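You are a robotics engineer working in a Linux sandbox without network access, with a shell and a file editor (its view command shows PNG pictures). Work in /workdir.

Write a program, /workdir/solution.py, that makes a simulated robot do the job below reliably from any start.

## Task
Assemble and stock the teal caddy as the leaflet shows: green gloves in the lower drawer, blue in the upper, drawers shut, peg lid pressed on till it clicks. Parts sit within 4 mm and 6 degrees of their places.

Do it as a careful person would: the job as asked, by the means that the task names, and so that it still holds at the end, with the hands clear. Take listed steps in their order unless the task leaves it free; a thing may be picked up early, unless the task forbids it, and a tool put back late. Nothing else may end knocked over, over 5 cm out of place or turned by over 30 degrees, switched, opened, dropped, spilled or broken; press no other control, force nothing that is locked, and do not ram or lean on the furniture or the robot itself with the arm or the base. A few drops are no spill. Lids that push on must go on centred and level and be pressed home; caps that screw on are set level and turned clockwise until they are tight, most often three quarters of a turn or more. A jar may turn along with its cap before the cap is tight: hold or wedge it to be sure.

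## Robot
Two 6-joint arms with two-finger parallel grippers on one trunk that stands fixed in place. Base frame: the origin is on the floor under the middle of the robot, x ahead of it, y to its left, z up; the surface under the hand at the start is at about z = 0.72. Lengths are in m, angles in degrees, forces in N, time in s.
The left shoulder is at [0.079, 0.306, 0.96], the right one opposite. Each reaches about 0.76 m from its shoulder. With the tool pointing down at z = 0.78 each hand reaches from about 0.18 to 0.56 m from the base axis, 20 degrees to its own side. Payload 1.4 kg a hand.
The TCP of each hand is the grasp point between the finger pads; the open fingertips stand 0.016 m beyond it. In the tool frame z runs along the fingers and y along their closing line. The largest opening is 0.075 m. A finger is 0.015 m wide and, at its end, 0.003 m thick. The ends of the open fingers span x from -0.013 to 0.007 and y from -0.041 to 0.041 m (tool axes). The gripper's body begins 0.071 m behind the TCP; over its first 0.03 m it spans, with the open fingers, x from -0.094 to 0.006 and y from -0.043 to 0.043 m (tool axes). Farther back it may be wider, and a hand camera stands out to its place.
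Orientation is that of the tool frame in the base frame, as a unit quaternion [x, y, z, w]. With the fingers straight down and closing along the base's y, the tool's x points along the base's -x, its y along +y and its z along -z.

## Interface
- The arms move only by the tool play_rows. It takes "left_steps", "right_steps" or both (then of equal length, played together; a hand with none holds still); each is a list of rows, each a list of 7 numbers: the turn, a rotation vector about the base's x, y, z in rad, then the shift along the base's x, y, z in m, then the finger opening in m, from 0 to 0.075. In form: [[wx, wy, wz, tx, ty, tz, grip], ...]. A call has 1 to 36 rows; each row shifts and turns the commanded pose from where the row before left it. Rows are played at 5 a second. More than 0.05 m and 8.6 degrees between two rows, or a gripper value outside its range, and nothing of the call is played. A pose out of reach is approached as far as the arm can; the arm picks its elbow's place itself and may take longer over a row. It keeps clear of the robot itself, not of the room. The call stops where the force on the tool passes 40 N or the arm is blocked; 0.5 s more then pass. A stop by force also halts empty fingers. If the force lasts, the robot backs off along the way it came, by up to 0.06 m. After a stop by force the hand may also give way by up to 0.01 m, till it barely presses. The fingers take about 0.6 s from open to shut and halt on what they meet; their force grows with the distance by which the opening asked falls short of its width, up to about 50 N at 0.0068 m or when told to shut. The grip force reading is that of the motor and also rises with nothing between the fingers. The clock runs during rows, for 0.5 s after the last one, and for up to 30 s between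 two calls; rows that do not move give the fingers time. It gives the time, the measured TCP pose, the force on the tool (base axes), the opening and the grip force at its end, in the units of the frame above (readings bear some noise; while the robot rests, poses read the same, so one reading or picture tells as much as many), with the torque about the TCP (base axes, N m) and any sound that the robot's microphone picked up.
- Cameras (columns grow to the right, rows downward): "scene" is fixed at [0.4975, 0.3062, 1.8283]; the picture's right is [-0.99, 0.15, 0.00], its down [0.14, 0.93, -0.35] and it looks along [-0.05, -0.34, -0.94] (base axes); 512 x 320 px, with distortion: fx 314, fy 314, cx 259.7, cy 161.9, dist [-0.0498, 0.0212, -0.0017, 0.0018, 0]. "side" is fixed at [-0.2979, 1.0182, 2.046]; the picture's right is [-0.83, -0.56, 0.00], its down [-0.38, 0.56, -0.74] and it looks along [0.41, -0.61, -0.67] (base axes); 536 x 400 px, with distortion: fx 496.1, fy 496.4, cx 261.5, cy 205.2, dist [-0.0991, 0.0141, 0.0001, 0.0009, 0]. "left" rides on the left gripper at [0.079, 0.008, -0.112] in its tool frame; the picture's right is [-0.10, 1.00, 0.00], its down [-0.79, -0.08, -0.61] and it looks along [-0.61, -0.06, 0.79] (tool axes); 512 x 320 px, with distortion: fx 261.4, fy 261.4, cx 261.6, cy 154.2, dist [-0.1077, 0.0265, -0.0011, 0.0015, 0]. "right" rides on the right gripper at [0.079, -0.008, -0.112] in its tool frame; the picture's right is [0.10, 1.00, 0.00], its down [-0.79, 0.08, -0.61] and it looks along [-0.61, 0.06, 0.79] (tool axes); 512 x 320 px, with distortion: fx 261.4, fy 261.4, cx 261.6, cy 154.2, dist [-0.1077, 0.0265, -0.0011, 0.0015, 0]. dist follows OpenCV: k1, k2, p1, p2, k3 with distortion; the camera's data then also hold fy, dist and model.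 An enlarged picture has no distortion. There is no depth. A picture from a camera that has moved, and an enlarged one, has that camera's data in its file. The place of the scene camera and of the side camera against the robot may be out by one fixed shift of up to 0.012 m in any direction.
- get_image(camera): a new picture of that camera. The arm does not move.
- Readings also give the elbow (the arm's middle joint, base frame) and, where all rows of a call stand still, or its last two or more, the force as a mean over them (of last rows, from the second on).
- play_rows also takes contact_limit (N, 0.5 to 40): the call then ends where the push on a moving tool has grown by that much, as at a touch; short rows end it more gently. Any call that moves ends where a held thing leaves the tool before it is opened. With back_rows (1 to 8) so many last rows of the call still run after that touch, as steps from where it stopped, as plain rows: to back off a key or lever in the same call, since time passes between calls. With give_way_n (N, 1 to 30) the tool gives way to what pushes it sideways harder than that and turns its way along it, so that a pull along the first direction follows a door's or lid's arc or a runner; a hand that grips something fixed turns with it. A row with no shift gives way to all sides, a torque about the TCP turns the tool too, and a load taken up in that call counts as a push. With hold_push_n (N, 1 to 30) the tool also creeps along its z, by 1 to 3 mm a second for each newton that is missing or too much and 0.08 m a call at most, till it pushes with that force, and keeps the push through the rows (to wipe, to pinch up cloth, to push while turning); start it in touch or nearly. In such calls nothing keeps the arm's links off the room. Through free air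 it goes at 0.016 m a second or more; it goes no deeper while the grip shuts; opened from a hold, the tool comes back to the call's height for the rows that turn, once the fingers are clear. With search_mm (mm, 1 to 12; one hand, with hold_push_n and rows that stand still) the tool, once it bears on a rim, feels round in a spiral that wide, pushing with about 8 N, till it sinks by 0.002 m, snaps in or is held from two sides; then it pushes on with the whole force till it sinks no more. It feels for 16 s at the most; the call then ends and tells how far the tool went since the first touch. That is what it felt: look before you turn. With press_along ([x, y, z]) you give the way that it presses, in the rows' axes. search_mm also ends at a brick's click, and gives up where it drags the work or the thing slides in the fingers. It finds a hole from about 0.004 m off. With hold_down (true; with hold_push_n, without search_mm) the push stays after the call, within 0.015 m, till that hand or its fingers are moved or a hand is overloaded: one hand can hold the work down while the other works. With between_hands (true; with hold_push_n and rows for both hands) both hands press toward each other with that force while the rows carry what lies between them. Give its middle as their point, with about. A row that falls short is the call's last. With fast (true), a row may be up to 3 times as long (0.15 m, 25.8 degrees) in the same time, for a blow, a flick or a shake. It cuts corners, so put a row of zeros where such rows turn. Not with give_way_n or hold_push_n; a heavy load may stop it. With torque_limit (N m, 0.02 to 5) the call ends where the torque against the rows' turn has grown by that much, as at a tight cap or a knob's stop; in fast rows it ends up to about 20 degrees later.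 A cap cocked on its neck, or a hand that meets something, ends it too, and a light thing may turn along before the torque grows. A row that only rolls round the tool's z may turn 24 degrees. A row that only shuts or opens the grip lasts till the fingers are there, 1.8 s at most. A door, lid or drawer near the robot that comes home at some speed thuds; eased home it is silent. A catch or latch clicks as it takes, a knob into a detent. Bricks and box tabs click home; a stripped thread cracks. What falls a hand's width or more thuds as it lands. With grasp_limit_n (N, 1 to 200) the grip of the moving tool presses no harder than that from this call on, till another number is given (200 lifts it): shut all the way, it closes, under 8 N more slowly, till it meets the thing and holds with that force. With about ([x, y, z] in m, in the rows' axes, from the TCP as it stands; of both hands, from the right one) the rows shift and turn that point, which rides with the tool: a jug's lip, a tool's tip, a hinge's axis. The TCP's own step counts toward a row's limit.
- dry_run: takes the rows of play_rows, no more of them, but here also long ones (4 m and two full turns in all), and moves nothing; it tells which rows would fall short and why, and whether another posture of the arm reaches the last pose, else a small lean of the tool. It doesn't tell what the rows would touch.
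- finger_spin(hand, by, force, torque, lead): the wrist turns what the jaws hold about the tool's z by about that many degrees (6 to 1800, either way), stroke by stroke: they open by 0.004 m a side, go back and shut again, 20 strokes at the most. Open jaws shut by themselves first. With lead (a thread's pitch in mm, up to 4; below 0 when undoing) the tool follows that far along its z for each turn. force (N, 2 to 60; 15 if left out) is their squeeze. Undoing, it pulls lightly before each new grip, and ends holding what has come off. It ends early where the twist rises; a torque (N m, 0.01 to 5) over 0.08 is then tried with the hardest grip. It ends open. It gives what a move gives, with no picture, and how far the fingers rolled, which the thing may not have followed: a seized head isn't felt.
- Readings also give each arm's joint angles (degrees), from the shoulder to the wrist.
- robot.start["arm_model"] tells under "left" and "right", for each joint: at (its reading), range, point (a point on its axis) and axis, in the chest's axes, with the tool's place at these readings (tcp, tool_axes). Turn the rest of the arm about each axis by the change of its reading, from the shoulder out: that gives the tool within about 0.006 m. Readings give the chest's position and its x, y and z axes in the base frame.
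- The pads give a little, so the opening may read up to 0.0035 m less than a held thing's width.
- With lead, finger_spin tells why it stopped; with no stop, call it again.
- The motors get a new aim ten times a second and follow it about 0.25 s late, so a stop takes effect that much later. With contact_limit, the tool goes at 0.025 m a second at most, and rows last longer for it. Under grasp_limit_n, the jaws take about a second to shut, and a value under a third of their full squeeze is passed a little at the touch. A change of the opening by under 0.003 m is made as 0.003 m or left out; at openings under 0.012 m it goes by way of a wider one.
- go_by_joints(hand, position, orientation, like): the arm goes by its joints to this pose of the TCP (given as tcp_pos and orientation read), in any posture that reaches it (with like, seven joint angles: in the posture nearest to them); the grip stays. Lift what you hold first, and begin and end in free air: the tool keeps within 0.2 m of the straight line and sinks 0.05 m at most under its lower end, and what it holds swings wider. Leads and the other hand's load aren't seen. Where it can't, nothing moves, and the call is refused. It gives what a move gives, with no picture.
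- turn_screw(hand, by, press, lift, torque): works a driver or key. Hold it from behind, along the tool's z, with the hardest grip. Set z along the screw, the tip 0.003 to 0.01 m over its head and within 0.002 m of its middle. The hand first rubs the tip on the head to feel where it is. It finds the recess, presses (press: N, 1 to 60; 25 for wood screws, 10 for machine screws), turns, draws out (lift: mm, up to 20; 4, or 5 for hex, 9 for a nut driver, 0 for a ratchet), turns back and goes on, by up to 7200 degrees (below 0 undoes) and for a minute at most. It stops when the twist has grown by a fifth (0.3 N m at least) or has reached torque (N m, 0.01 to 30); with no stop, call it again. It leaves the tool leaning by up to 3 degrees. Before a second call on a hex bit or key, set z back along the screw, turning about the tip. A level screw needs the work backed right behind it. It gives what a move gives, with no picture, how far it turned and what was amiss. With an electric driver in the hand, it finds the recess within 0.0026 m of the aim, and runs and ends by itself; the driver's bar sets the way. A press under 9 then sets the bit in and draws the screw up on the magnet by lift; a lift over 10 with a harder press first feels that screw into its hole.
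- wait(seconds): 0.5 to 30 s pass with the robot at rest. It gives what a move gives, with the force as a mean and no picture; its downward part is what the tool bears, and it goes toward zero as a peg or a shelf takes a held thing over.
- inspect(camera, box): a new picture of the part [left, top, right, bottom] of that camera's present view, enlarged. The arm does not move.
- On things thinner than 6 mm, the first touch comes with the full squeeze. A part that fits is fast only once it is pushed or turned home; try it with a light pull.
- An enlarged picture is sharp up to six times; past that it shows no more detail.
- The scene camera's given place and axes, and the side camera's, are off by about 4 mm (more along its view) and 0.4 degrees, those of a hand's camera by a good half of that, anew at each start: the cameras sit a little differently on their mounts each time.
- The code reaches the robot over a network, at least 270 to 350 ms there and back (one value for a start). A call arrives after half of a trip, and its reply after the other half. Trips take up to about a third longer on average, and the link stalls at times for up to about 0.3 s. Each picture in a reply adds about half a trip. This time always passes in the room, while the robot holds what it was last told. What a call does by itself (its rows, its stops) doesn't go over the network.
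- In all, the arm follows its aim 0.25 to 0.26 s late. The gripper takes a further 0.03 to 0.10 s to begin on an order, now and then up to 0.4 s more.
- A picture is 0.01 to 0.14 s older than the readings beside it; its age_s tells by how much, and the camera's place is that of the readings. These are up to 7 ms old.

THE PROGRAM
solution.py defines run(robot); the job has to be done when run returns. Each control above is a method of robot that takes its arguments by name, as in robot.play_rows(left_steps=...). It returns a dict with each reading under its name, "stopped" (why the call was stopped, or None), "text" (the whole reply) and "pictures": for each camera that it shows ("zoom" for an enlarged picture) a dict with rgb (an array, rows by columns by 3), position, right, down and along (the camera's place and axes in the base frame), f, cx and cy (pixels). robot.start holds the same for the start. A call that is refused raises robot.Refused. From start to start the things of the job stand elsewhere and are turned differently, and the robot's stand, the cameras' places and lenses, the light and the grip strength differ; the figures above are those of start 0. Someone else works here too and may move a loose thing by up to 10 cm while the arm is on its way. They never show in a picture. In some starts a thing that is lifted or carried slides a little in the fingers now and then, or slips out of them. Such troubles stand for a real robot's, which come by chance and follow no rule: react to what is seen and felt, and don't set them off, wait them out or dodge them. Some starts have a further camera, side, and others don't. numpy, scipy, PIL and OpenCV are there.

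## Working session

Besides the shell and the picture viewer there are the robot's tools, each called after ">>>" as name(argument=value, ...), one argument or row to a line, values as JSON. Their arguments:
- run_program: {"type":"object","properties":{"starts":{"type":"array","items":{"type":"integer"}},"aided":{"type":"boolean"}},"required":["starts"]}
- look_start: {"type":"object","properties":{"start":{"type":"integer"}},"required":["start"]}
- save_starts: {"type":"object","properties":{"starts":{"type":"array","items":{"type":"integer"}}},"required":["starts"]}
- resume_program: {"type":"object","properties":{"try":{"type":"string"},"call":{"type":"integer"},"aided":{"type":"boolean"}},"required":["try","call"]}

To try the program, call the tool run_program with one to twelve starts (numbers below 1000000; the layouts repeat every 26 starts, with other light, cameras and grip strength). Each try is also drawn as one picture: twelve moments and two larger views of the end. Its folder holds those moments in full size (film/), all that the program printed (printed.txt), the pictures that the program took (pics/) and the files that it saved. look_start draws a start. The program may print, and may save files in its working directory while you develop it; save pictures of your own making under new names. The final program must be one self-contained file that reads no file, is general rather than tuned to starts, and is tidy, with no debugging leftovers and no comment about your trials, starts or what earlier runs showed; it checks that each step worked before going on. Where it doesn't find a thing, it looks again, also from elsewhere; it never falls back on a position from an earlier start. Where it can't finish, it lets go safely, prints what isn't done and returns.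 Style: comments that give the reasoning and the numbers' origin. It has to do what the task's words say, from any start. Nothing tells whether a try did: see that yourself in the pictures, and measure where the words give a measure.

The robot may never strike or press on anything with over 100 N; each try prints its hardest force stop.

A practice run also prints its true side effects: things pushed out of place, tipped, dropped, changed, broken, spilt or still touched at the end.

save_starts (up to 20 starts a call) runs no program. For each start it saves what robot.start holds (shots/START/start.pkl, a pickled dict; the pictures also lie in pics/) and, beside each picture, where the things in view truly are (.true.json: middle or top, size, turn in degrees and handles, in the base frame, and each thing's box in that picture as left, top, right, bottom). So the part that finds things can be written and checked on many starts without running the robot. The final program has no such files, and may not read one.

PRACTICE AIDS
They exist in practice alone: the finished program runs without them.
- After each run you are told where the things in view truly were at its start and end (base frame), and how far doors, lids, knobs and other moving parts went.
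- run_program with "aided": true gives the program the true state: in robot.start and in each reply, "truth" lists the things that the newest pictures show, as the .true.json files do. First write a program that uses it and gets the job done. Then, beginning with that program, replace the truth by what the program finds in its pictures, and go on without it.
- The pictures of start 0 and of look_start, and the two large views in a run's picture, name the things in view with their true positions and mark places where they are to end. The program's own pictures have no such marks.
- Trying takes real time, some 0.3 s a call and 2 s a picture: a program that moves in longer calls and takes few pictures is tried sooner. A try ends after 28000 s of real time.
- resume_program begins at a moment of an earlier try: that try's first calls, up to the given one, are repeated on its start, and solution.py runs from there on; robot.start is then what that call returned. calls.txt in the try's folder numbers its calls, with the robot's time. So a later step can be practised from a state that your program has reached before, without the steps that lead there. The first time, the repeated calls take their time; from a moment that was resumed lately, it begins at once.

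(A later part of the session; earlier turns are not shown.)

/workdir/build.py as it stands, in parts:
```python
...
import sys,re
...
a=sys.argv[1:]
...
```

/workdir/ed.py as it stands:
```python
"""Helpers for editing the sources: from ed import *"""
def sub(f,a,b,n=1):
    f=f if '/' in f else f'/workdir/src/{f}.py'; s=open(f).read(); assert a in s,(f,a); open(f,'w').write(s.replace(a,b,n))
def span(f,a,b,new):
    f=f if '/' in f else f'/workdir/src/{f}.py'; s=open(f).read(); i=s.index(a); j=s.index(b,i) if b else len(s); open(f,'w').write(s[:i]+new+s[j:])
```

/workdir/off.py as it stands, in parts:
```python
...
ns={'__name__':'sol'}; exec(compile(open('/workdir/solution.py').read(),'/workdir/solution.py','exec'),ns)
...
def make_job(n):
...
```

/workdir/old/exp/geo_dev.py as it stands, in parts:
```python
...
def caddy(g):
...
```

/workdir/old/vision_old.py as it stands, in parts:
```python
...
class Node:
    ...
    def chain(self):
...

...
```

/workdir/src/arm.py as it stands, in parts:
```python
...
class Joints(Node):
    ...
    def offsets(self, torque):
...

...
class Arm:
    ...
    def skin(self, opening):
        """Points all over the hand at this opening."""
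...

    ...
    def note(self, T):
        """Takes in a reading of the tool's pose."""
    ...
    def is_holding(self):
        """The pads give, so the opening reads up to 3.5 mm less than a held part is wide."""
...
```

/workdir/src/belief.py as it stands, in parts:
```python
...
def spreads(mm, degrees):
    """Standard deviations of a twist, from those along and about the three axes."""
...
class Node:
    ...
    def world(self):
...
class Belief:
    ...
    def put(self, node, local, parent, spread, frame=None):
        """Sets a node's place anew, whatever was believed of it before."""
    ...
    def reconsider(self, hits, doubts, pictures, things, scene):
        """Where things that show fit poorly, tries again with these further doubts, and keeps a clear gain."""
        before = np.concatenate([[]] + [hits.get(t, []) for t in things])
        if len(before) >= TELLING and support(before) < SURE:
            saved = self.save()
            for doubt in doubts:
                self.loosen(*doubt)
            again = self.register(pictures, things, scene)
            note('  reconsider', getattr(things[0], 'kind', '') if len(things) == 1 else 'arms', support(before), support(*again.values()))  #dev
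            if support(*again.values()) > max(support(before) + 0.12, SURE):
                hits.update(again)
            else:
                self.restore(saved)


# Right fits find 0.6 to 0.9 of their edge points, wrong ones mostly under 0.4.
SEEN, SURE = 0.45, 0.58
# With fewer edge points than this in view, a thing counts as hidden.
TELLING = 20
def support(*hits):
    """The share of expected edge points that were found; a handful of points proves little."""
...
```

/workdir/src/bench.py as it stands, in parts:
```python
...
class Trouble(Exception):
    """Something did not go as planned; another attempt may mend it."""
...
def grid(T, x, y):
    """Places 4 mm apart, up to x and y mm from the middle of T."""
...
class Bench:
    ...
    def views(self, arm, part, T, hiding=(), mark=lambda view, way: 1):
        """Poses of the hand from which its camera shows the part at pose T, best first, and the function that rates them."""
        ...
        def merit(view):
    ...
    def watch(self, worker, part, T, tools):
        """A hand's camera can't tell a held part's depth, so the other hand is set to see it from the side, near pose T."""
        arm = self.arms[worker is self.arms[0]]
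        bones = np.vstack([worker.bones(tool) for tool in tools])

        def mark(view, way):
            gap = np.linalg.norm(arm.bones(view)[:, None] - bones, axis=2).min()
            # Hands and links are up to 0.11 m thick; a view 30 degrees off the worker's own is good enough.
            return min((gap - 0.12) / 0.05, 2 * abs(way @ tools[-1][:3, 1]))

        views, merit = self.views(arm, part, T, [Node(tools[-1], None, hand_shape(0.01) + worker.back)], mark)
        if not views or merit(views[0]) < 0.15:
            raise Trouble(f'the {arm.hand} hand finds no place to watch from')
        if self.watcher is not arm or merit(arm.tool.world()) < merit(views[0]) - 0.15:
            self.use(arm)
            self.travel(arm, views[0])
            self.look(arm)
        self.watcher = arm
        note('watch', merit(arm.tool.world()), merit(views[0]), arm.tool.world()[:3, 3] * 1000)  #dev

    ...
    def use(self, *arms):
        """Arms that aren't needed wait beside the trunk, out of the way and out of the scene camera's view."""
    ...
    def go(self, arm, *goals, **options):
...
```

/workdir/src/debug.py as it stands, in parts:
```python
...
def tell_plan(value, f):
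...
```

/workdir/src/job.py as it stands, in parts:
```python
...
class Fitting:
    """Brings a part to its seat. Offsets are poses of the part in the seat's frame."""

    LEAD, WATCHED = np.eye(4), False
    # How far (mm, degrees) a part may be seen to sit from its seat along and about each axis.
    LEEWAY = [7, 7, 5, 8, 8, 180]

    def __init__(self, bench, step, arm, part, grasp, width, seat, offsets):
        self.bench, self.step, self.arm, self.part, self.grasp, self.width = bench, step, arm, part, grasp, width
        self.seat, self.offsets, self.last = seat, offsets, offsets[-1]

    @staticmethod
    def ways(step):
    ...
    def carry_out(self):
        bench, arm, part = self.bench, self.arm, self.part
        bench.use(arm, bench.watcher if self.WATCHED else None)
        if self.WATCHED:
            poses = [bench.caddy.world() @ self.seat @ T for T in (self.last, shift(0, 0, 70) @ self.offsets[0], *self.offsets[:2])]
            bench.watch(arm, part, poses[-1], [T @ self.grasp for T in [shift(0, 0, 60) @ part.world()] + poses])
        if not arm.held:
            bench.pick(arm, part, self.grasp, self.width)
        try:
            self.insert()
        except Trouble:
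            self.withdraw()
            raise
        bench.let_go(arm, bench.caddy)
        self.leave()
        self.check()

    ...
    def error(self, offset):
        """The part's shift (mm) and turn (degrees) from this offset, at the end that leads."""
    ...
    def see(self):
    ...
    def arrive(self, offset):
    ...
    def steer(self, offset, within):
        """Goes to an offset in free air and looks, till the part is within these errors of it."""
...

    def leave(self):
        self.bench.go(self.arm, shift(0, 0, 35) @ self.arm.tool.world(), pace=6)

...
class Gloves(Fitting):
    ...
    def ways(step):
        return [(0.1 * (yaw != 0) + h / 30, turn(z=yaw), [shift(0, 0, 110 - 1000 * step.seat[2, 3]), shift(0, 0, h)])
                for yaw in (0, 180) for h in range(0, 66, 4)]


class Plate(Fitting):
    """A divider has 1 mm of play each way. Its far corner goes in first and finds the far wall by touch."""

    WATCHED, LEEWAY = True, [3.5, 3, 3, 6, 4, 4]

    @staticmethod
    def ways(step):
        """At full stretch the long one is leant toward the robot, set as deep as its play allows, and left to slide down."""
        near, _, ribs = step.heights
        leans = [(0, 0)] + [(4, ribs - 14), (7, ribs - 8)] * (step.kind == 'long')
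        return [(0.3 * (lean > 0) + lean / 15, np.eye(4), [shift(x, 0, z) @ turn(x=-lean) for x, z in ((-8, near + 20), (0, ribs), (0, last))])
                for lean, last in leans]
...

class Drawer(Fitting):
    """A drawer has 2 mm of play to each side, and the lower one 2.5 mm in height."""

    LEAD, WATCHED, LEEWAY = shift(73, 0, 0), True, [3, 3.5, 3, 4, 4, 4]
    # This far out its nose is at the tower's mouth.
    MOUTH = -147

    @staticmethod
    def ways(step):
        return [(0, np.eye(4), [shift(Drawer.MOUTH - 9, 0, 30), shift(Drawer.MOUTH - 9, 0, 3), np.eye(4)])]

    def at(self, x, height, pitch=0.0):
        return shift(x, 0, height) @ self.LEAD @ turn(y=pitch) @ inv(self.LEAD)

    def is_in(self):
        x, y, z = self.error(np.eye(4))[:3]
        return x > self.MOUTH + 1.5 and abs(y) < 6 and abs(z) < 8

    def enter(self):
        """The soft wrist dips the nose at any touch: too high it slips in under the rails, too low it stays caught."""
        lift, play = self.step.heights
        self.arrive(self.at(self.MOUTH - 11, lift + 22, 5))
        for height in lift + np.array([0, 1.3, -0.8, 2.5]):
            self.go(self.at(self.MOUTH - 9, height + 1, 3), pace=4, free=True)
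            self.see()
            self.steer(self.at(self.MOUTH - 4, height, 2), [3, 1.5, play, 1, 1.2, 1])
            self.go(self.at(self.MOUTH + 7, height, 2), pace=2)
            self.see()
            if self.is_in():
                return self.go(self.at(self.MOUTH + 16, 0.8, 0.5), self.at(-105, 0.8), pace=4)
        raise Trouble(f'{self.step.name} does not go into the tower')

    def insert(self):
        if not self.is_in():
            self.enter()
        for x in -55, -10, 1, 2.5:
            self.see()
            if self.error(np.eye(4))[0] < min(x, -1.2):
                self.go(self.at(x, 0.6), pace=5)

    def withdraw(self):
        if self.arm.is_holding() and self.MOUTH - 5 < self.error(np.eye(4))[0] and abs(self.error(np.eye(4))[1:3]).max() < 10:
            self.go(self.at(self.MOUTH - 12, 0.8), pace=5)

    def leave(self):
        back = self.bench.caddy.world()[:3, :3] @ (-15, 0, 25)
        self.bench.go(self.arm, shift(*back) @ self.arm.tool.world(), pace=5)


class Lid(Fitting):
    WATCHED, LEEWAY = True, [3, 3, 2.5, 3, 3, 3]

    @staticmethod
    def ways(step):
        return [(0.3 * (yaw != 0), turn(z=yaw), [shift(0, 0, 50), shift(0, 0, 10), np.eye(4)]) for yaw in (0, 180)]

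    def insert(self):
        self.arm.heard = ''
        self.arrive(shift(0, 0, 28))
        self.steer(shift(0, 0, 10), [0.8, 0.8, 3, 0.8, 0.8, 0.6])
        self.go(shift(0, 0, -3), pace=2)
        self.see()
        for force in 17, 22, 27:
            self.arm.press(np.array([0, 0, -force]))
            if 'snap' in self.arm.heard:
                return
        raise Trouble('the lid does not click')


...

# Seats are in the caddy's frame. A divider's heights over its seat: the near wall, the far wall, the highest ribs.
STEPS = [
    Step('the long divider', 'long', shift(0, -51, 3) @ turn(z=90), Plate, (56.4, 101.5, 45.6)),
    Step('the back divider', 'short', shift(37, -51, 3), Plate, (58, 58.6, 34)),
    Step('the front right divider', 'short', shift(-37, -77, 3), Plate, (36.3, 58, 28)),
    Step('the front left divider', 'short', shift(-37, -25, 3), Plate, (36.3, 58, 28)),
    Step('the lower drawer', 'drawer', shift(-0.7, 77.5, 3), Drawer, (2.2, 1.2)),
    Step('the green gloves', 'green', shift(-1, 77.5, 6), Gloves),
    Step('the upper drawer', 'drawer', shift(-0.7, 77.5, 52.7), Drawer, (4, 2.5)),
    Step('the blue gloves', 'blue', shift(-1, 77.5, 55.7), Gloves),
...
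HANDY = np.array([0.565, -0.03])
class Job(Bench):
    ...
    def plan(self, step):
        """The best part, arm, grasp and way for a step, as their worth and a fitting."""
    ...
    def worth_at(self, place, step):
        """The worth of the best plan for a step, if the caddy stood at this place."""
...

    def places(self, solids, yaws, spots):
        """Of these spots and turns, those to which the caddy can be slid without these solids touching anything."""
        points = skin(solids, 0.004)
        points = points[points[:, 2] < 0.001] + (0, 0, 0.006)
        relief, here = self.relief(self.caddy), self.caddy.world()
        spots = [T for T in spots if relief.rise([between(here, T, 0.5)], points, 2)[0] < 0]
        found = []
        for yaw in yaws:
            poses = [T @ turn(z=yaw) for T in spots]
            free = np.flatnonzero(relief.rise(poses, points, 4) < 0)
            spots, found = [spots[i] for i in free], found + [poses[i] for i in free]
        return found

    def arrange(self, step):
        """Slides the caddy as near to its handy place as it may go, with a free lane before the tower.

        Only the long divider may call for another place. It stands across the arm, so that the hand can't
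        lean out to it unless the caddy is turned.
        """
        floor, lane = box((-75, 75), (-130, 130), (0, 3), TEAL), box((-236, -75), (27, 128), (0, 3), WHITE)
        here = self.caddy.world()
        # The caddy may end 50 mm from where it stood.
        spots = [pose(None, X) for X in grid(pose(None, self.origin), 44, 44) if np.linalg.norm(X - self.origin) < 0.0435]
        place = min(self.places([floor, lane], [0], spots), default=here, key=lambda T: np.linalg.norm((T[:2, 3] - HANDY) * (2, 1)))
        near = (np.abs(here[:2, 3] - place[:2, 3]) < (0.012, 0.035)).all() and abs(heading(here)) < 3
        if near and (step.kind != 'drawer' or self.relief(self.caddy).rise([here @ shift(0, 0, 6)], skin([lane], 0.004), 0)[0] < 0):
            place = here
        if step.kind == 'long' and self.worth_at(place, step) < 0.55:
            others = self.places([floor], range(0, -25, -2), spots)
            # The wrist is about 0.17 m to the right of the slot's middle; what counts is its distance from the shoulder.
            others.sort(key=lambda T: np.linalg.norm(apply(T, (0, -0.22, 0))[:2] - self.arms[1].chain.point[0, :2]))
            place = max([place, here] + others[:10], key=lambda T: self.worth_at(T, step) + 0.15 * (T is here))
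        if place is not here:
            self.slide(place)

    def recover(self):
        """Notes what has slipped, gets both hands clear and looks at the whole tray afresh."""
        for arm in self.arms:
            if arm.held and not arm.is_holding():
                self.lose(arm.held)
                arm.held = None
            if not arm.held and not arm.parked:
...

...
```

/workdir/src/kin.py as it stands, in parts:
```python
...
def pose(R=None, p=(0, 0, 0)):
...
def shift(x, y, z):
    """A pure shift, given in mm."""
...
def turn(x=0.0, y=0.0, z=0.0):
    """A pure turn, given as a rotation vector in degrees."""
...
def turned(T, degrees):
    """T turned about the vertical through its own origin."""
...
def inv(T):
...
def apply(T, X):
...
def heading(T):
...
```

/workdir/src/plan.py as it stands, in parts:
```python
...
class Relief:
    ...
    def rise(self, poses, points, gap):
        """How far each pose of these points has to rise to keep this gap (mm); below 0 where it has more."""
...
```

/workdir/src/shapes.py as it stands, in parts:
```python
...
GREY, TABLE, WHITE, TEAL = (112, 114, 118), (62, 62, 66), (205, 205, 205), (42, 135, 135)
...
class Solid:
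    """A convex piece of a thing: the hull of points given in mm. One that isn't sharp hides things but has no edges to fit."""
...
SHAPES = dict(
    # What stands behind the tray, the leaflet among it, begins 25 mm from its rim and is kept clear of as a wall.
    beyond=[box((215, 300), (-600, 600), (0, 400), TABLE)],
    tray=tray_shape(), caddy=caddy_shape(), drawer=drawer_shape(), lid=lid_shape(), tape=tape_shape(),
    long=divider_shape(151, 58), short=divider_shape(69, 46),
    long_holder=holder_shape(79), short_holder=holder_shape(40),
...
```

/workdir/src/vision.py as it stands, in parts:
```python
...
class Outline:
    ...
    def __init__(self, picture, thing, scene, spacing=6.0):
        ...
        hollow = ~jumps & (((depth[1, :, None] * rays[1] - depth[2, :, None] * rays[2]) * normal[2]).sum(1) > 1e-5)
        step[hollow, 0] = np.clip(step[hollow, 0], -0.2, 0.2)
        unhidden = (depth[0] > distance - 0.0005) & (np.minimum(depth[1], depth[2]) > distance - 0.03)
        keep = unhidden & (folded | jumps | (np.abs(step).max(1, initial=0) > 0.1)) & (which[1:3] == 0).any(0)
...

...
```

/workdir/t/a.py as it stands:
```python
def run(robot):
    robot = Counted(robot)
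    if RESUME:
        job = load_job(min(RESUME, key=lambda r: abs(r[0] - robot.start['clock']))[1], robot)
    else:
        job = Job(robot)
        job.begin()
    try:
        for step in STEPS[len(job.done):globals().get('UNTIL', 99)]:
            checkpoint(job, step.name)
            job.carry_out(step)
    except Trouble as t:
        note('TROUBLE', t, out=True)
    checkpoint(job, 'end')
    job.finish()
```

View /workdir/v/a.png

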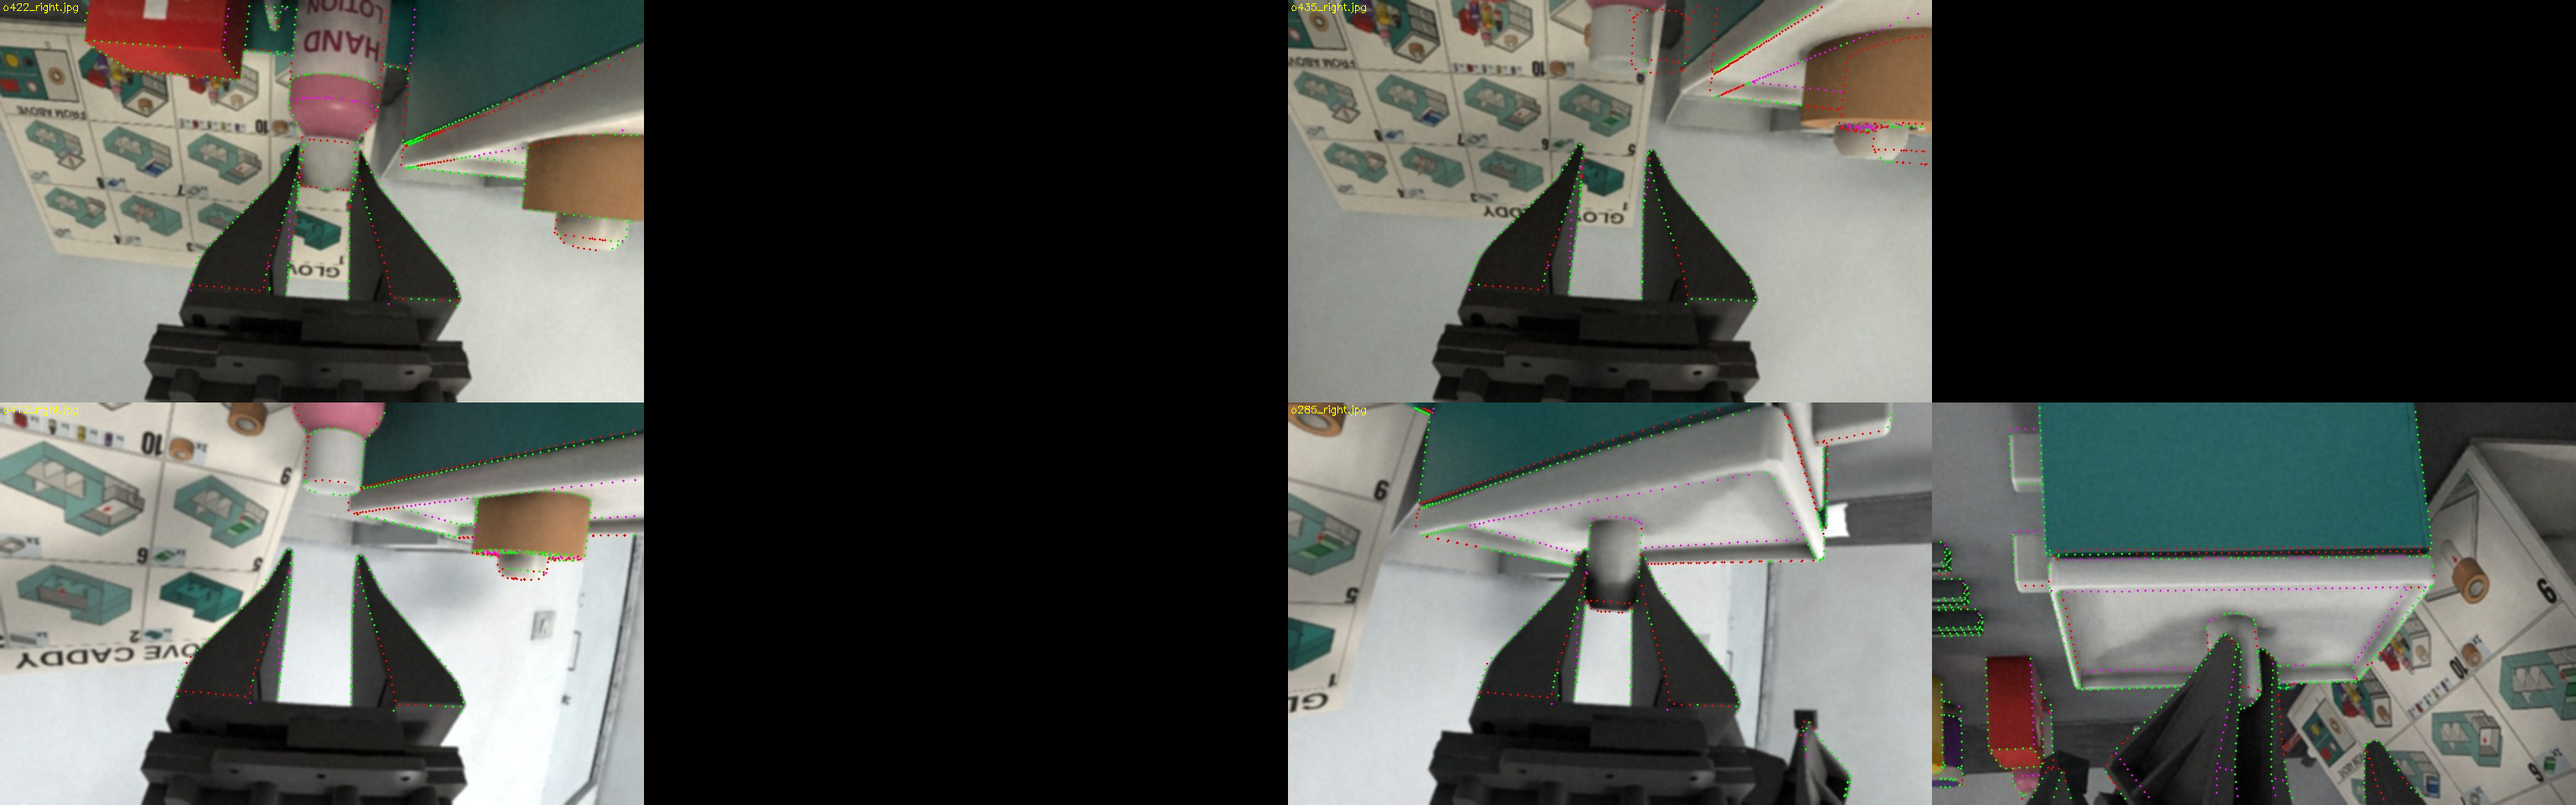

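```bash
cd /workdir && cp -r src src_029 && python3 - <<'E'
from ed import *
# vision: unmodelled background
sub('vision','''        step[hollow, 0] = np.clip(step[hollow, 0], -0.2, 0.2)
''','''        # Nor can it against the room, whose brightness isn't known.
        unsure = hollow | (which[1:3] == -1).any(0) & (np.abs(depth[1] - depth[2]) > 0.15)
        step[unsure, 0] = np.clip(step[unsure, 0], -0.2, 0.2)
''')
sub('belief','''        if len(before) >= TELLING and support(before) < SURE:''','''        if len(before) >= TELLING and support(before) < FAIR:''')
sub('belief','''max(support(before) + 0.12, SURE)''','''max(support(before) + 0.12, SURE)''')
sub('belief','SEEN, SURE = 0.45, 0.58','SEEN, FAIR, SURE = 0.45, 0.52, 0.58')
# watch every step
sub('job','''    LEAD, WATCHED = np.eye(4), False
''','''    LEAD = np.eye(4)
''')
sub('job','''        bench.use(arm, bench.watcher if self.WATCHED else None)
        if self.WATCHED:
            poses = [bench.caddy.world() @ self.seat @ T for T in (self.last, shift(0, 0, 70) @ self.offsets[0], *self.offsets[:2])]
            bench.watch(arm, part, poses[-1], [T @ self.grasp for T in [shift(0, 0, 60) @ part.world()] + poses])
''','''        bench.use(arm, bench.watcher)
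        poses = [bench.caddy.world() @ self.seat @ T for T in (self.last, shift(0, 0, 70) @ self.offsets[0], *self.offsets[:2])]
        bench.watch(arm, part, poses[-1], [T @ self.grasp for T in [shift(0, 0, 60) @ part.world()] + poses])
''')
sub('job','WATCHED, LEEWAY = True, [3.5, 3, 3, 6, 4, 4]','LEEWAY = [3.5, 3, 3, 6, 4, 4]')
sub('job','WATCHED, LEEWAY = True, [3, 3, 2.5, 3, 3, 3]','LEEWAY = [3, 3, 2.5, 3, 3, 3]')
sub('bench','''        if not views or merit(views[0]) < 0.15:
            raise Trouble(f'the {arm.hand} hand finds no place to watch from')
''','''        if not views or merit(views[0]) < 0.15:
            note('NO WATCHER')  #dev
            return self.use(worker)
''')
span('job','class Drawer(Fitting):','    def leave(self):\n        back','''class Drawer(Fitting):
    """A drawer has 2 mm of play to each side, and the lower one 2.5 mm in height: too little to aim at.

    So it comes askew and its right corner goes in first, clear of wall and rail. Then floor and wall guide it.
    """

    LEAD, LEEWAY = shift(73, 0, 0), [3, 3.5, 3, 4, 4, 4]
    # This far out the middle of its nose is at the tower's mouth. Askew by so many degrees, its corner is 6.5 mm farther on.
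    MOUTH, SKEW = -147, 8
    # The part of the tray that it sweeps, in the caddy's frame.
    LANE = Solid([(x, y, z) for x, y in ((-75, 25), (-75, 136), (-232, 114), (-232, 5)) for z in (0, 3)], WHITE)

    @classmethod
    def at(cls, x, y, height, skew=0.0, pitch=0.0):
        return shift(x, y, height) @ cls.LEAD @ turn(z=skew) @ turn(y=pitch) @ inv(cls.LEAD)

    @classmethod
    def ways(cls, step):
        return [(0, np.eye(4), [cls.at(cls.MOUTH + x, y, height, cls.SKEW, 1.5) for x, y, height in ((-16, 10, 30), (-12, 10, 3), (1, -4, 0))]
                 + [np.eye(4)])]

    def is_in(self):
        x, y, z = self.error(np.eye(4))[:3]
        return x > self.MOUTH + 9 and abs(y) < 6 and abs(z) < 8

    def enter(self):
        """The soft arm is led 3 mm past the floor and the wall, which takes about half a newton."""
        lift, rest = self.step.heights
        skewed = lambda x, y, height, pitch=1.5: self.at(self.MOUTH + x, y, height, self.SKEW, pitch)
        self.arrive(skewed(-18, 10, lift + 20, 4))
        for _ in range(3):
            self.steer(skewed(-12, 10, lift), [3, 2.5, 3, 1, 1.5, 1.5])
            self.go(skewed(1.5, 10, lift), pace=3, free=True)
            self.see()
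            if self.error(skewed(0, 10, lift))[0] < -2:
                self.go(skewed(3, 10, lift), pace=3)
            self.go(skewed(1.5, 10, rest), skewed(1.5, -5, rest), self.at(self.MOUTH + 14, -4, rest, self.SKEW / 2, 1),
                    self.at(self.MOUTH + 30, -1, 0, 0, 0.5), pace=2.5)
            self.see()
            if self.is_in():
                return
            self.go(skewed(-14, 0, lift), pace=4)
        raise Trouble(f'{self.step.name} does not go into the tower')

    def insert(self):
        if not self.is_in():
            self.enter()
        for x in -60, -10, 1, 2.5:
            if self.error(np.eye(4))[0] < min(x, -1.2):
                self.go(self.at(x, 0, 0.6), pace=5)
                self.see()

    def withdraw(self):
        if self.arm.is_holding() and self.MOUTH - 10 < self.error(np.eye(4))[0] and abs(self.error(np.eye(4))[1:3]).max() < 15:
            self.go(self.at(self.MOUTH - 14, 0, 0.8), pace=5)

''')
sub('job','Drawer, (2.2, 1.2))','Drawer, (7, -3))')
sub('job','Drawer, (4, 2.5))','Drawer, (7, 4.5))')
sub('job',"""# Seats are in the caddy's frame. A divider's heights over its seat: the near wall, the far wall, the highest ribs.""",
"""# Seats are in the caddy's frame. A divider's heights over its seat: the near wall, the far wall, the highest ribs.
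# A drawer's: as its corner goes in, and as it moves over to the wall (the upper one has to get onto the rail).""")
span('job','    def places(self','    def recover(self','''    def places(self, solids, yaws, spots):
        """Of these spots and turns, those to which the caddy can be slid without these solids touching anything."""
        relief, here = self.relief(self.caddy), self.caddy.world()
        spots = [T for T in spots if self.is_free(relief, [pose(None, (here[:3, 3] + T[:3, 3]) / 2)], solids[:1], 0)[0]]
        found = []
        for yaw in yaws:
            poses = [T @ turn(z=yaw) for T in spots]
            free = np.flatnonzero(self.is_free(relief, poses, solids, 4))
            spots, found = [spots[i] for i in free], found + [poses[i] for i in free]
        return found

    @staticmethod
    def is_free(relief, poses, solids, gap):
        """For each pose, whether nothing stands on the tray within this gap of the solids' foot."""
        points = skin(solids, 0.004)
        return relief.rise(poses, points[points[:, 2] < 0.001] + (0, 0, 0.002 + gap / 1000), gap) < 0

    def arrange(self, step):
        """Slides the caddy as near to its handy place as it may go, with a free lane before the tower.

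        Only the long divider may call for another place. It stands across the arm, so that the hand can't
        lean out to it unless the caddy is turned.
        """
        floor, here = SHAPES['caddy'][1], self.caddy.world()
        # The caddy may end 50 mm from where it stood.
        spots = [pose(None, X) for X in grid(pose(None, self.origin), 44, 44) if np.linalg.norm(X - self.origin) < 0.0435]
        place = min(self.places([floor, Drawer.LANE], [0], spots), default=here, key=lambda T: np.linalg.norm((T[:2, 3] - HANDY) * (2, 1)))
        near = (np.abs(here[:2, 3] - place[:2, 3]) < (0.012, 0.02)).all() and abs(heading(here)) < 3
        if near and (step.kind != 'drawer' or self.is_free(self.relief(self.caddy), [here], [Drawer.LANE], 0)[0]):
            place = here
        if step.kind == 'long' and self.worth_at(place, step) < 0.55:
            others = self.places([floor], range(0, -25, -2), spots)
            # The wrist is about 0.17 m to the right of the slot's middle; what counts is its distance from the shoulder.
            others.sort(key=lambda T: np.linalg.norm(apply(T, (0, -0.22, 0))[:2] - self.arms[1].chain.point[0, :2]))
            place = max([place, here] + others[:10], key=lambda T: self.worth_at(T, step) + 0.15 * (T is here))
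        if place is not here:
            self.slide(place)

''')
sub('job','for h in range(0, 66, 4)]','for h in range(0, 73, 4)]')
E
cat > /tmp/w1.py <<'E'
import sys; sys.path.insert(0,'/workdir')
from off import *
for n in map(int,sys.argv[1:]):
    job=make_job(n); job.origin=job.caddy.world()[:3,3]
    def slide(place): job.caddy.local=place; print(' slide',(place[:2,3]-job.origin[:2])*1000,heading(place))
    job.slide=slide; job.look=lambda *a:None; job.use=lambda *a:None
    def travel(arm,T): job.view_=T
    job.travel=travel
    print('== stand',n)
    for step in STEPS:
        if not job.done or step.kind in('short','drawer'): job.arrange(step)
        v,f=job.plan(step)
        if f is None: print('NO PLAN',step.name); part=[t for t in job.things if t.kind==step.kind and t not in job.done][0]; job.belief.put(part,step.seat,job.caddy,spreads(1,1)); job.done.append(part); continue
        part=f.part; tell_plan(v,f)
        poses = [job.caddy.world() @ f.seat @ T for T in (f.last, shift(0, 0, 70) @ f.offsets[0], *f.offsets[:2])]
        job.watcher=None; t=time.time()
        ns['note']=lambda *a,out=False: a[0]=='NO WATCHER' and print(*a) or a[0]=='watch' and print('      watch',round(a[2],2),job.view_[:3,3]*1000)
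        job.watch(f.arm, part, poses[-1], [T @ f.grasp for T in [shift(0, 0, 60) @ part.world()] + poses])
        ns['note']=note
        job.belief.put(part,f.seat,job.caddy,spreads(1,1)); job.done.append(part)
E
python3 build.py t/a.py && (python3 /tmp/w1.py 2 6 7 13 0 > /tmp/a.txt & python3 /tmp/w1.py 1 5 12 18 > /tmp/b.txt; wait); cat /tmp/a.txt /tmp/b.txt | sed -E 's/ +/ /g; s/plan the //; s/turn 0.00 //; s/last 0.00 //' | awk '/^ watch/{printf " |%s\n",$0; next} /^==|slide|NO/{print; next} {printf "%s",$0}' | cut -c1-150
```

```text
== stand 2
 slide [-16. -20.] -18.0
long divider right 0.35 last 37.60 at [-50. 0. 55.] azimuth 0 tilt 40 | watch 0.94 [ 475.49 -147.91 915.61]
 slide [-32. 16.] 0.0
back divider right 1.22 at [-5. 0. 42.] azimuth 0 tilt 40 | watch 0.6 [461.11 -36.3 974.54]
front right divider right 1.37 at [-5. 0. 42.] azimuth 0 tilt 20 | watch 0.73 [501.95 -79.39 890.76]
front left divider right 1.23 at [-15. 0. 42.] azimuth 0 tilt 20 | watch 0.64 [345.44 -39.95 939.56]
lower drawer left 1.22 at [-96. 0. 29.] azimuth 0 tilt 45 | watch 1.0 [ 473.01 -255.16 857.34]
green gloves right -1.14 last 56.00 at [-45. 0. 22.] azimuth 0 tilt 50 | watch 0.55 [ 496.77 133.81 1017.74]
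upper drawer left 1.22 at [-96. 0. 29.] azimuth 0 tilt 45 | watch 1.0 [ 473.01 -255.16 907.04]
blue gloves right 0.81 last 12.00 at [-25. 0. 22.] azimuth 0 tilt 40 | watch 0.58 [ 468.45 182.86 1064.58]
peg lid right 0.42 at [ 0. 0. 33.] azimuth 30 tilt 50 | watch 0.95 [569.86 88.59 954.13]
tape roll right 1.18 at [ 0. 0. 19.] azimuth 20 tilt 45 | watch 0.79 [ 411.9 103.72 1006.79]
purple gauze roll right 1.35 at [ 0. 0. 68.] azimuth -20 tilt 30 | watch 0.55 [433.32 -71.37 984.39]
yellow tub right 1.35 at [ 0. 0. 74.] azimuth 40 tilt 30 | watch 0.59 [ 467.92 -103.59 904.21]
brown bottle right 1.19 at [ 0. 0. 74.] azimuth 70 tilt 45 | watch 0.66 [ 422.2 -124.72 879.59]
red carton right 1.14 at [-3. 0. 74.] azimuth 0 tilt 60 | watch 0.37 [526.38 -80.1 928.82]
pink bottle right 1.29 at [ 0. 0. 106.] azimuth 0 tilt 55 | watch 0.34 [ 383.18 -66.85 1036.44]
== stand 6
 slide [-16. -20.] -18.0
long divider right 0.67 at [-45. 0. 55.] azimuth 0 tilt 50 | watch 0.93 [ 488.9 -105.29 933.45]
 slide [-32. 12.] 0.0
back divider right 1.17 at [-5. 0. 42.] azimuth 0 tilt 40 | watch 0.61 [ 505.88 27.68 1001.41]
front right divider right 1.36 at [-5. 0. 42.] azimuth 0 tilt 25 | watch 0.74 [501.06 -32.7 890.52]
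front left divider right 1.21 at [-15. 0. 42.] azimuth 0 tilt 30 | watch 0.68 [344.32 6.21 939.33]
lower drawer left 1.23 at [-96. 0. 29.] azimuth 0 tilt 40 | watch 1.0 [ 474.22 -209.63 856.82]
green gloves left -0.98 last 64.00 at [-35. 0. 22.] azimuth 0 tilt 50 | watch 0.65 [ 457.61 -161.85 967.72]
upper drawer left 1.26 at [-96. 0. 26.] azimuth 0 tilt 40 | watch 1.0 [ 474.22 -209.63 906.52]
blue gloves right 0.79 last 12.00 at [-25. 0. 22.] azimuth 0 tilt 45 | watch 0.6 [ 495.86 180.53 1023.43]
peg lid right 1.11 at [ 0. 0. 33.] azimuth 30 tilt 50 | watch 0.95 [569.11 135.43 953.9 ]
tape roll right 1.18 at [ 0. 0. 19.] azimuth 30 tilt 50 | watch 0.81 [567.45 135.75 957.75]
purple gauze roll right 1.35 at [ 0. 0. 68.] azimuth -30 tilt 30 | watch 0.5 [418.49 -8.35 957.4 ]
yellow tub right 1.34 at [ 0. 0. 74.] azimuth 40 tilt 30 | watch 0.59 [363.36 -79.91 991.08]
brown bottle right 1.19 at [ 0. 0. 74.] azimuth 70 tilt 45 | watch 0.66 [421.1 -78.96 879.36]
red carton right 1.14 at [-3. 0. 74.] azimuth 0 tilt 60 | watch 0.37 [525.37 -33.56 928.7 ]
pink bottle right 1.29 at [ 0. 0. 106.] azimuth 10 tilt 55 | watch 0.39 [323.08 -64.11 967.68]
== stand 7
 slide [-16. -24.] -18.0
long divider right 0.70 at [-45. 0. 55.] azimuth 0 tilt 50 | watch 0.95 [466.82 -31.62 916.02]
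 slide [-32. -12.] 0.0
back divider right 0.31 at [-5. 0. 42.] azimuth 0 tilt 50 | watch 0.61 [ 540.83 128.84 1001.7 ]
front right divider right 1.35 at [-5. 0. 42.] azimuth 0 tilt 30 | watch 0.76 [521.66 76.64 960.44]
front left divider right 1.19 at [-15. 0. 42.] azimuth 0 tilt 35 | watch 0.68 [345.08 81.92 939.8 ]
lower drawer left 1.23 at [-96. 0. 29.] azimuth 0 tilt 40 | watch 1.0 [ 473.63 -133. 857.59]
green gloves left -0.72 last 56.00 at [-45. 0. 22.] azimuth 0 tilt 35 | watch 0.61 [ 434.41 -104.55 1017.17]
upper drawer left 1.26 at [-96. 0. 26.] azimuth 0 tilt 40 | watch 1.0 [ 473.63 -133. 907.29]
blue gloves left 0.80 last 12.00 at [-25. 0. 22.] azimuth 0 tilt 40 | watch 0.63 [494.85 -98.41 987.6 ]
peg lid right 0.64 at [ 0. 0. 33.] azimuth 50 tilt 55 | watch 0.95 [517.88 177.62 954.37]
tape roll left 1.18 at [ 0. 0. 19.] azimuth -30 tilt 50 | watch 0.79 [ 569.17 -113.75 957.66]
purple gauze roll right 1.34 at [ 0. 0. 68.] azimuth 40 tilt 35 | watch 0.64 [363.46 -56.1 984.68]
yellow tub right 1.34 at [ 0. 0. 74.] azimuth 40 tilt 35 | watch 0.61 [478.82 8.88 920.84]
brown bottle right 1.19 at [ 0. 0. 74.] azimuth 70 tilt 50 | watch 0.7 [401.29 0.66 949.27]
red carton right 1.14 at [-3. 0. 74.] azimuth 0 tilt 60 | watch 0.42 [540.74 90.93 985.98]
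pink bottle right 1.27 at [ 0. 0. 106.] azimuth 30 tilt 60 | watch 0.43 [440.84 -8.75 915.27]
== stand 13
 slide [-16. -20.] -18.0
long divider right 1.26 at [-40. 0. 55.] azimuth 0 tilt 35 | watch 0.93 [ 417.4 -176.41 916.22]
 slide [-32. 16.] 0.0
back divider right 1.35 at [-5. 0. 42.] azimuth 0 tilt 30 | watch 0.64 [ 492.07 7.36 1001.87]
front right divider right 1.40 at [-5. 0. 42.] azimuth 0 tilt 10 | watch 0.73 [433.27 -44.97 938.99]
front left divider right 1.28 at [-5. 0. 42.] azimuth 0 tilt 10 | watch 0.7 [343.33 -66.4 915.6 ]
lower drawer left 0.74 at [-92. 0. 32.] azimuth 0 tilt 30 | watch 0.99 [ 391.28 -251.09 857.1 ]
green gloves right -0.95 last 64.00 at [-25. 0. 22.] azimuth 0 tilt 50 | watch 0.63 [502.56 107.92 990.92]
upper drawer left 0.83 at [-94. 0. 32.] azimuth 0 tilt 30 | watch 1.0 [ 421.58 -255.38 906.8 ]
blue gloves right 0.97 last 8.00 at [-25. 0. 22.] azimuth 0 tilt 30 | watch 0.58 [ 419.34 183.39 1061.04]
peg lid right 1.31 at [ 0. 0. 33.] azimuth 30 tilt 45 | watch 0.94 [493.46 74.98 954.57]
tape roll right 1.21 at [ 0. 0. 19.] azimuth 20 tilt 35 | watch 0.8 [548.51 98.48 958.42]
purple gauze roll right 1.39 at [ 0. 0. 68.] azimuth -20 tilt 15 | watch 0.55 [384.1 -70.69 984.85]
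yellow tub right 1.38 at [ 0. 0. 74.] azimuth 50 tilt 20 | watch 0.58 [ 261.63 -105.53 1032.69]
brown bottle right 1.20 at [ 0. 0. 74.] azimuth 80 tilt 40 | watch 0.66 [ 372.27 -123.68 880.03]
red carton right 1.14 at [-3. 0. 74.] azimuth 0 tilt 60 | watch 0.37 [477.13 -79.38 929.27]
pink bottle right 1.29 at [ 0. 0. 106.] azimuth 0 tilt 55 | watch 0.34 [ 333.51 -65.87 1036.89]
== stand 0
 slide [-16. -24.] -18.0
long divider right 1.27 at [-40. 0. 55.] azimuth 0 tilt 30 | watch 0.92 [429.21 -85. 933.81]
 slide [-32. 16.] 0.0
back divider right 1.34 at [-5. 0. 42.] azimuth 0 tilt 35 | watch 0.67 [515.96 65.43 966.42]
front right divider right 1.39 at [-5. 0. 42.] azimuth 0 tilt 15 | watch 0.76 [505.54 65.21 960.42]
front left divider right 1.23 at [-15. 0. 42.] azimuth 0 tilt 20 | watch 0.63 [377.16 57.09 938.78]
lower drawer left 1.02 at [-96. 0. 29.] azimuth 0 tilt 25 | watch 1.0 [ 422.05 -155.93 856.47]
green gloves left -0.65 last 56.00 at [-25. 0. 22.] azimuth 0 tilt 35 | watch 0.66 [ 407.5 -105.11 1048.35]
upper drawer left 1.16 at [-96. 0. 29.] azimuth 0 tilt 25 | watch 1.0 [ 422.05 -155.93 906.17]
blue gloves left 0.94 last 8.00 at [-35. 0. 22.] azimuth 0 tilt 30 | watch 0.65 [ 432.67 -132.47 1050.05]
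peg lid right 1.31 at [ 0. 0. 33.] azimuth 30 tilt 45 | watch 0.94 [493.1 175.04 954.34]
tape roll left 1.21 at [ 0. 0. 19.] azimuth -30 tilt 40 | watch 0.82 [ 466.03 -102.87 956.54]
purple gauze roll right 1.38 at [ 0. 0. 68.] azimuth -20 tilt 20 | watch 0.54 [ 372.47 42.75 1065.39]
yellow tub right 1.36 at [ 0. 0. 74.] azimuth 50 tilt 25 | watch 0.6 [429.41 -12.24 920.83]
brown bottle right 1.21 at [ 0. 0. 74.] azimuth 80 tilt 40 | watch 0.69 [ 335.92 -17.56 1016.63]
red carton right 1.14 at [-3. 0. 74.] azimuth 0 tilt 60 | watch 0.46 [515.87 27.52 950.7 ]
pink bottle right 1.29 at [ 0. 0. 106.] azimuth 20 tilt 55 | watch 0.46 [355.27 -23.4 968.66]
== stand 1
 slide [-16. -20.] -18.0
long divider right 1.28 at [-35. 0. 55.] azimuth 0 tilt 30 | watch 0.92 [ 439.3 -105.94 934.08]
 slide [-32. 12.] 0.0
back divider right 1.35 at [-5. 0. 42.] azimuth 0 tilt 30 | watch 0.67 [514.6 10.68 966.7 ]
front right divider right 1.39 at [-5. 0. 42.] azimuth 0 tilt 15 | watch 0.74 [495.58 58.78 995.96]
front left divider right 1.23 at [-15. 0. 42.] azimuth 0 tilt 20 | watch 0.64 [376.12 1.94 939.05]
lower drawer left 1.00 at [-96. 0. 29.] azimuth 0 tilt 25 | watch 1.0 [ 423.86 -208.6 857.39]
green gloves left -0.80 last 56.00 at [-45. 0. 22.] azimuth 0 tilt 35 | watch 0.61 [ 384.82 -180.5 1016.89]
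upper drawer left 1.16 at [-96. 0. 29.] azimuth 0 tilt 25 | watch 1.0 [ 423.86 -208.6 907.09]
blue gloves right 0.94 last 8.00 at [-35. 0. 22.] azimuth 0 tilt 30 | watch 0.54 [542.02 116.16 949.45]
peg lid right 1.32 at [ 0. 0. 33.] azimuth 30 tilt 40 | watch 0.94 [491.72 120.34 954.6 ]
tape roll right 1.21 at [ 0. 0. 19.] azimuth 30 tilt 40 | watch 0.81 [546.65 144.48 958.44]
purple gauze roll right 1.39 at [ 0. 0. 68.] azimuth -20 tilt 15 | watch 0.56 [ 371.28 -12.25 1065.67]
yellow tub right 1.38 at [ 0. 0. 74.] azimuth 40 tilt 20 | watch 0.63 [372.71 -65.27 956.37]
brown bottle right 1.21 at [ 0. 0. 74.] azimuth 80 tilt 40 | watch 0.68 [384.37 -81.67 897.89]
red carton right 1.14 at [-3. 0. 74.] azimuth 0 tilt 60 | watch 0.42 [490.24 14.81 986.24]
pink bottle right 1.29 at [ 0. 0. 106.] azimuth 30 tilt 55 | watch 0.43 [354.94 -78.92 968.92]
== stand 5
 slide [-16. -24.] -18.0
long divider right 1.26 at [-40. 0. 55.] azimuth 0 tilt 35 | watch 0.95 [417.17 -31.18 915.42]
 slide [-32. -12.] 0.0
back divider right 1.29 at [ 5. 0. 42.] azimuth 0 tilt 40 | watch 0.7 [515.58 87.03 965.81]
front right divider right 1.38 at [-5. 0. 42.] azimuth 0 tilt 20 | watch 0.76 [505.04 86.97 959.81]
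front left divider right 1.23 at [-15. 0. 42.] azimuth 0 tilt 20 | watch 0.64 [295.49 82.29 939.2 ]
lower drawer left 1.01 at [-96. 0. 29.] azimuth 0 tilt 25 | watch 1.0 [ 422.86 -133.47 857.05]
green gloves left -0.63 last 56.00 at [-25. 0. 22.] azimuth 0 tilt 30 | watch 0.67 [ 408.51 -83.32 1048.74]
upper drawer left 1.16 at [-96. 0. 29.] azimuth 0 tilt 25 | watch 1.0 [ 422.86 -133.47 906.75]
blue gloves left 0.97 last 8.00 at [-25. 0. 22.] azimuth 0 tilt 30 | watch 0.66 [ 433.69 -110.51 1050.44]
peg lid right 1.30 at [ 0. 0. 33.] azimuth 50 tilt 50 | watch 0.96 [549.38 219.98 953.77]
tape roll left 1.21 at [ 0. 0. 19.] azimuth -20 tilt 40 | watch 0.83 [446.32 -58.42 957.12]
purple gauze roll right 1.36 at [ 0. 0. 68.] azimuth 50 tilt 20 | watch 0.67 [313.68 -55.62 984.05]
yellow tub right 1.36 at [ 0. 0. 74.] azimuth 40 tilt 25 | watch 0.62 [ 297.93 2.4 1071.46]
brown bottle right 1.20 at [ 0. 0. 74.] azimuth 80 tilt 40 | watch 0.69 [ 335.9 3.91 1016. ]
red carton right 1.14 at [-3. 0. 74.] azimuth 0 tilt 60 | watch 0.46 [515.49 49.12 950.09]
pink bottle right 1.29 at [ 0. 0. 106.] azimuth 30 tilt 55 | watch 0.48 [ 417.13 24.83 1027.04]
== stand 12
long divider right 0.72 at [-50. 0. 55.] azimuth 0 tilt 40 | watch 0.91 [417.68 -44.01 950.02]
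back divider right 1.34 at [-5. 0. 42.] azimuth 0 tilt 35 | watch 0.67 [497.68 98.99 966.26]
front right divider right 1.39 at [-5. 0. 42.] azimuth 0 tilt 15 | watch 0.79 [521.25 54.68 925. ]
front left divider right 1.23 at [-15. 0. 42.] azimuth 0 tilt 20 | watch 0.63 [ 360.89 89.04 1027.6 ]
lower drawer left 0.25 at [-94. 0. 32.] azimuth 0 tilt 15 | watch 1.0 [ 404.15 -121.59 857.23]
green gloves left -0.52 last 52.00 at [-45. 0. 22.] azimuth 0 tilt 20 | watch 0.6 [ 466.15 -83.21 1003.27]
upper drawer left 0.43 at [-96. 0. 29.] azimuth 0 tilt 20 | watch 1.0 [ 404.15 -121.59 906.93]
blue gloves left 0.98 last 8.00 at [-25. 0. 22.] azimuth 0 tilt 25 | watch 0.66 [ 466.15 -83.21 1008.97]
peg lid right 1.30 at [ 0. 0. 33.] azimuth 60 tilt 50 | watch 0.96 [531.44 232. 954.23]
tape roll left 1.22 at [ 0. 0. 19.] azimuth -40 tilt 35 | watch 0.82 [448.32 -68.67 957.3 ]
purple gauze roll right 1.38 at [ 0. 0. 68.] azimuth 70 tilt 20 | watch 0.69 [ 230.21 -75.47 1025.65]
yellow tub right 1.36 at [ 0. 0. 74.] azimuth 40 tilt 25 | watch 0.62 [ 280.09 14.42 1071.9 ]
brown bottle right 1.31 at [ 0. 0. 74.] azimuth 90 tilt 45 | watch 0.69 [360.56 8.46 974.76]
red carton right 1.14 at [-3. 0. 74.] azimuth 0 tilt 60 | watch 0.57 [544.79 31.2 915.27]
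pink bottle right 1.29 at [ 0. 0. 106.] azimuth 30 tilt 55 | watch 0.48 [ 399.29 36.85 1027.48]
== stand 18
 slide [ 0. 20.] 0.0
long divider right 0.77 at [-50. 0. 55.] azimuth 0 tilt 40 | watch 0.91 [417.54 -74.36 950.2 ]
back divider right 1.34 at [-5. 0. 42.] azimuth 0 tilt 35 | watch 0.67 [497.32 68.88 966.44]
front right divider right 1.39 at [-5. 0. 42.] azimuth 0 tilt 15 | watch 0.76 [486.75 68.92 960.44]
front left divider right 1.23 at [-15. 0. 42.] azimuth 0 tilt 20 | watch 0.63 [ 360.61 58.79 1027.79]
lower drawer left 0.25 at [-94. 0. 32.] azimuth 0 tilt 15 | watch 1.0 [ 404.86 -151.78 857.39]
green gloves left -0.63 last 56.00 at [-25. 0. 22.] azimuth 0 tilt 30 | watch 0.67 [ 390.38 -101.44 1049.16]
upper drawer left 0.43 at [-96. 0. 29.] azimuth 0 tilt 20 | watch 1.0 [ 404.86 -151.78 907.09]
blue gloves left 0.97 last 8.00 at [-25. 0. 22.] azimuth 0 tilt 30 | watch 0.66 [ 415.58 -128.64 1050.86]
peg lid right 1.31 at [ 0. 0. 33.] azimuth 50 tilt 45 | watch 0.96 [531.06 202.05 954.39]
tape roll left 1.21 at [ 0. 0. 19.] azimuth -20 tilt 40 | watch 0.83 [428.09 -76.62 957.46]
purple gauze roll right 1.39 at [ 0. 0. 68.] azimuth -10 tilt 15 | watch 0.61 [ 322.46 12.66 1065.39]
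yellow tub right 1.38 at [ 0. 0. 74.] azimuth 40 tilt 20 | watch 0.64 [355.23 -6.74 956.11]
brown bottle right 1.32 at [ 0. 0. 74.] azimuth 90 tilt 40 | watch 0.68 [366.7 -23. 897.65]
red carton right 1.14 at [-3. 0. 74.] azimuth 0 tilt 60 | watch 0.5 [527.81 46.76 950.72]
pink bottle right 1.29 at [ 0. 0. 106.] azimuth 30 tilt 55 | watch 0.48 [ 399.11 6.52 1027.66]
```

```bash
cd /workdir && for s in 104 106 116; do grep "checkpoint end" runs/029_start$s/log.txt; done; tail -5 runs/029_start104/calls.txt; nproc; uptime
```

```text
[435] checkpoint end real 1668 s, cpu 161 s {'play_rows': array([ 235.  , 1209.73, 2221.  ]), 'get_image': array([147.  , 203.47,   0.  ]), 'inspect': array([53.  , 83.17,  0.  ])}
[524] checkpoint end real 2019 s, cpu 202 s {'play_rows': array([ 266.  , 1456.11, 2550.  ]), 'get_image': array([171.  , 230.42,   0.  ]), 'inspect': array([ 87.  , 121.95,   0.  ])}
[412] checkpoint end real 1514 s, cpu 157 s {'play_rows': array([ 216.  , 1079.35, 2087.  ]), 'get_image': array([143.  , 190.27,   0.  ]), 'inspect': array([53.  , 77.59,  0.  ])}
432 923.6 s get_image
433 926.3 s play_rows
434 928.3 s play_rows
435 928.7 s get_image
436 937.9 s play_rows
2
 18:51:00 up  6:26,  0 users,  load average: 0.66, 1.06, 0.69
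```

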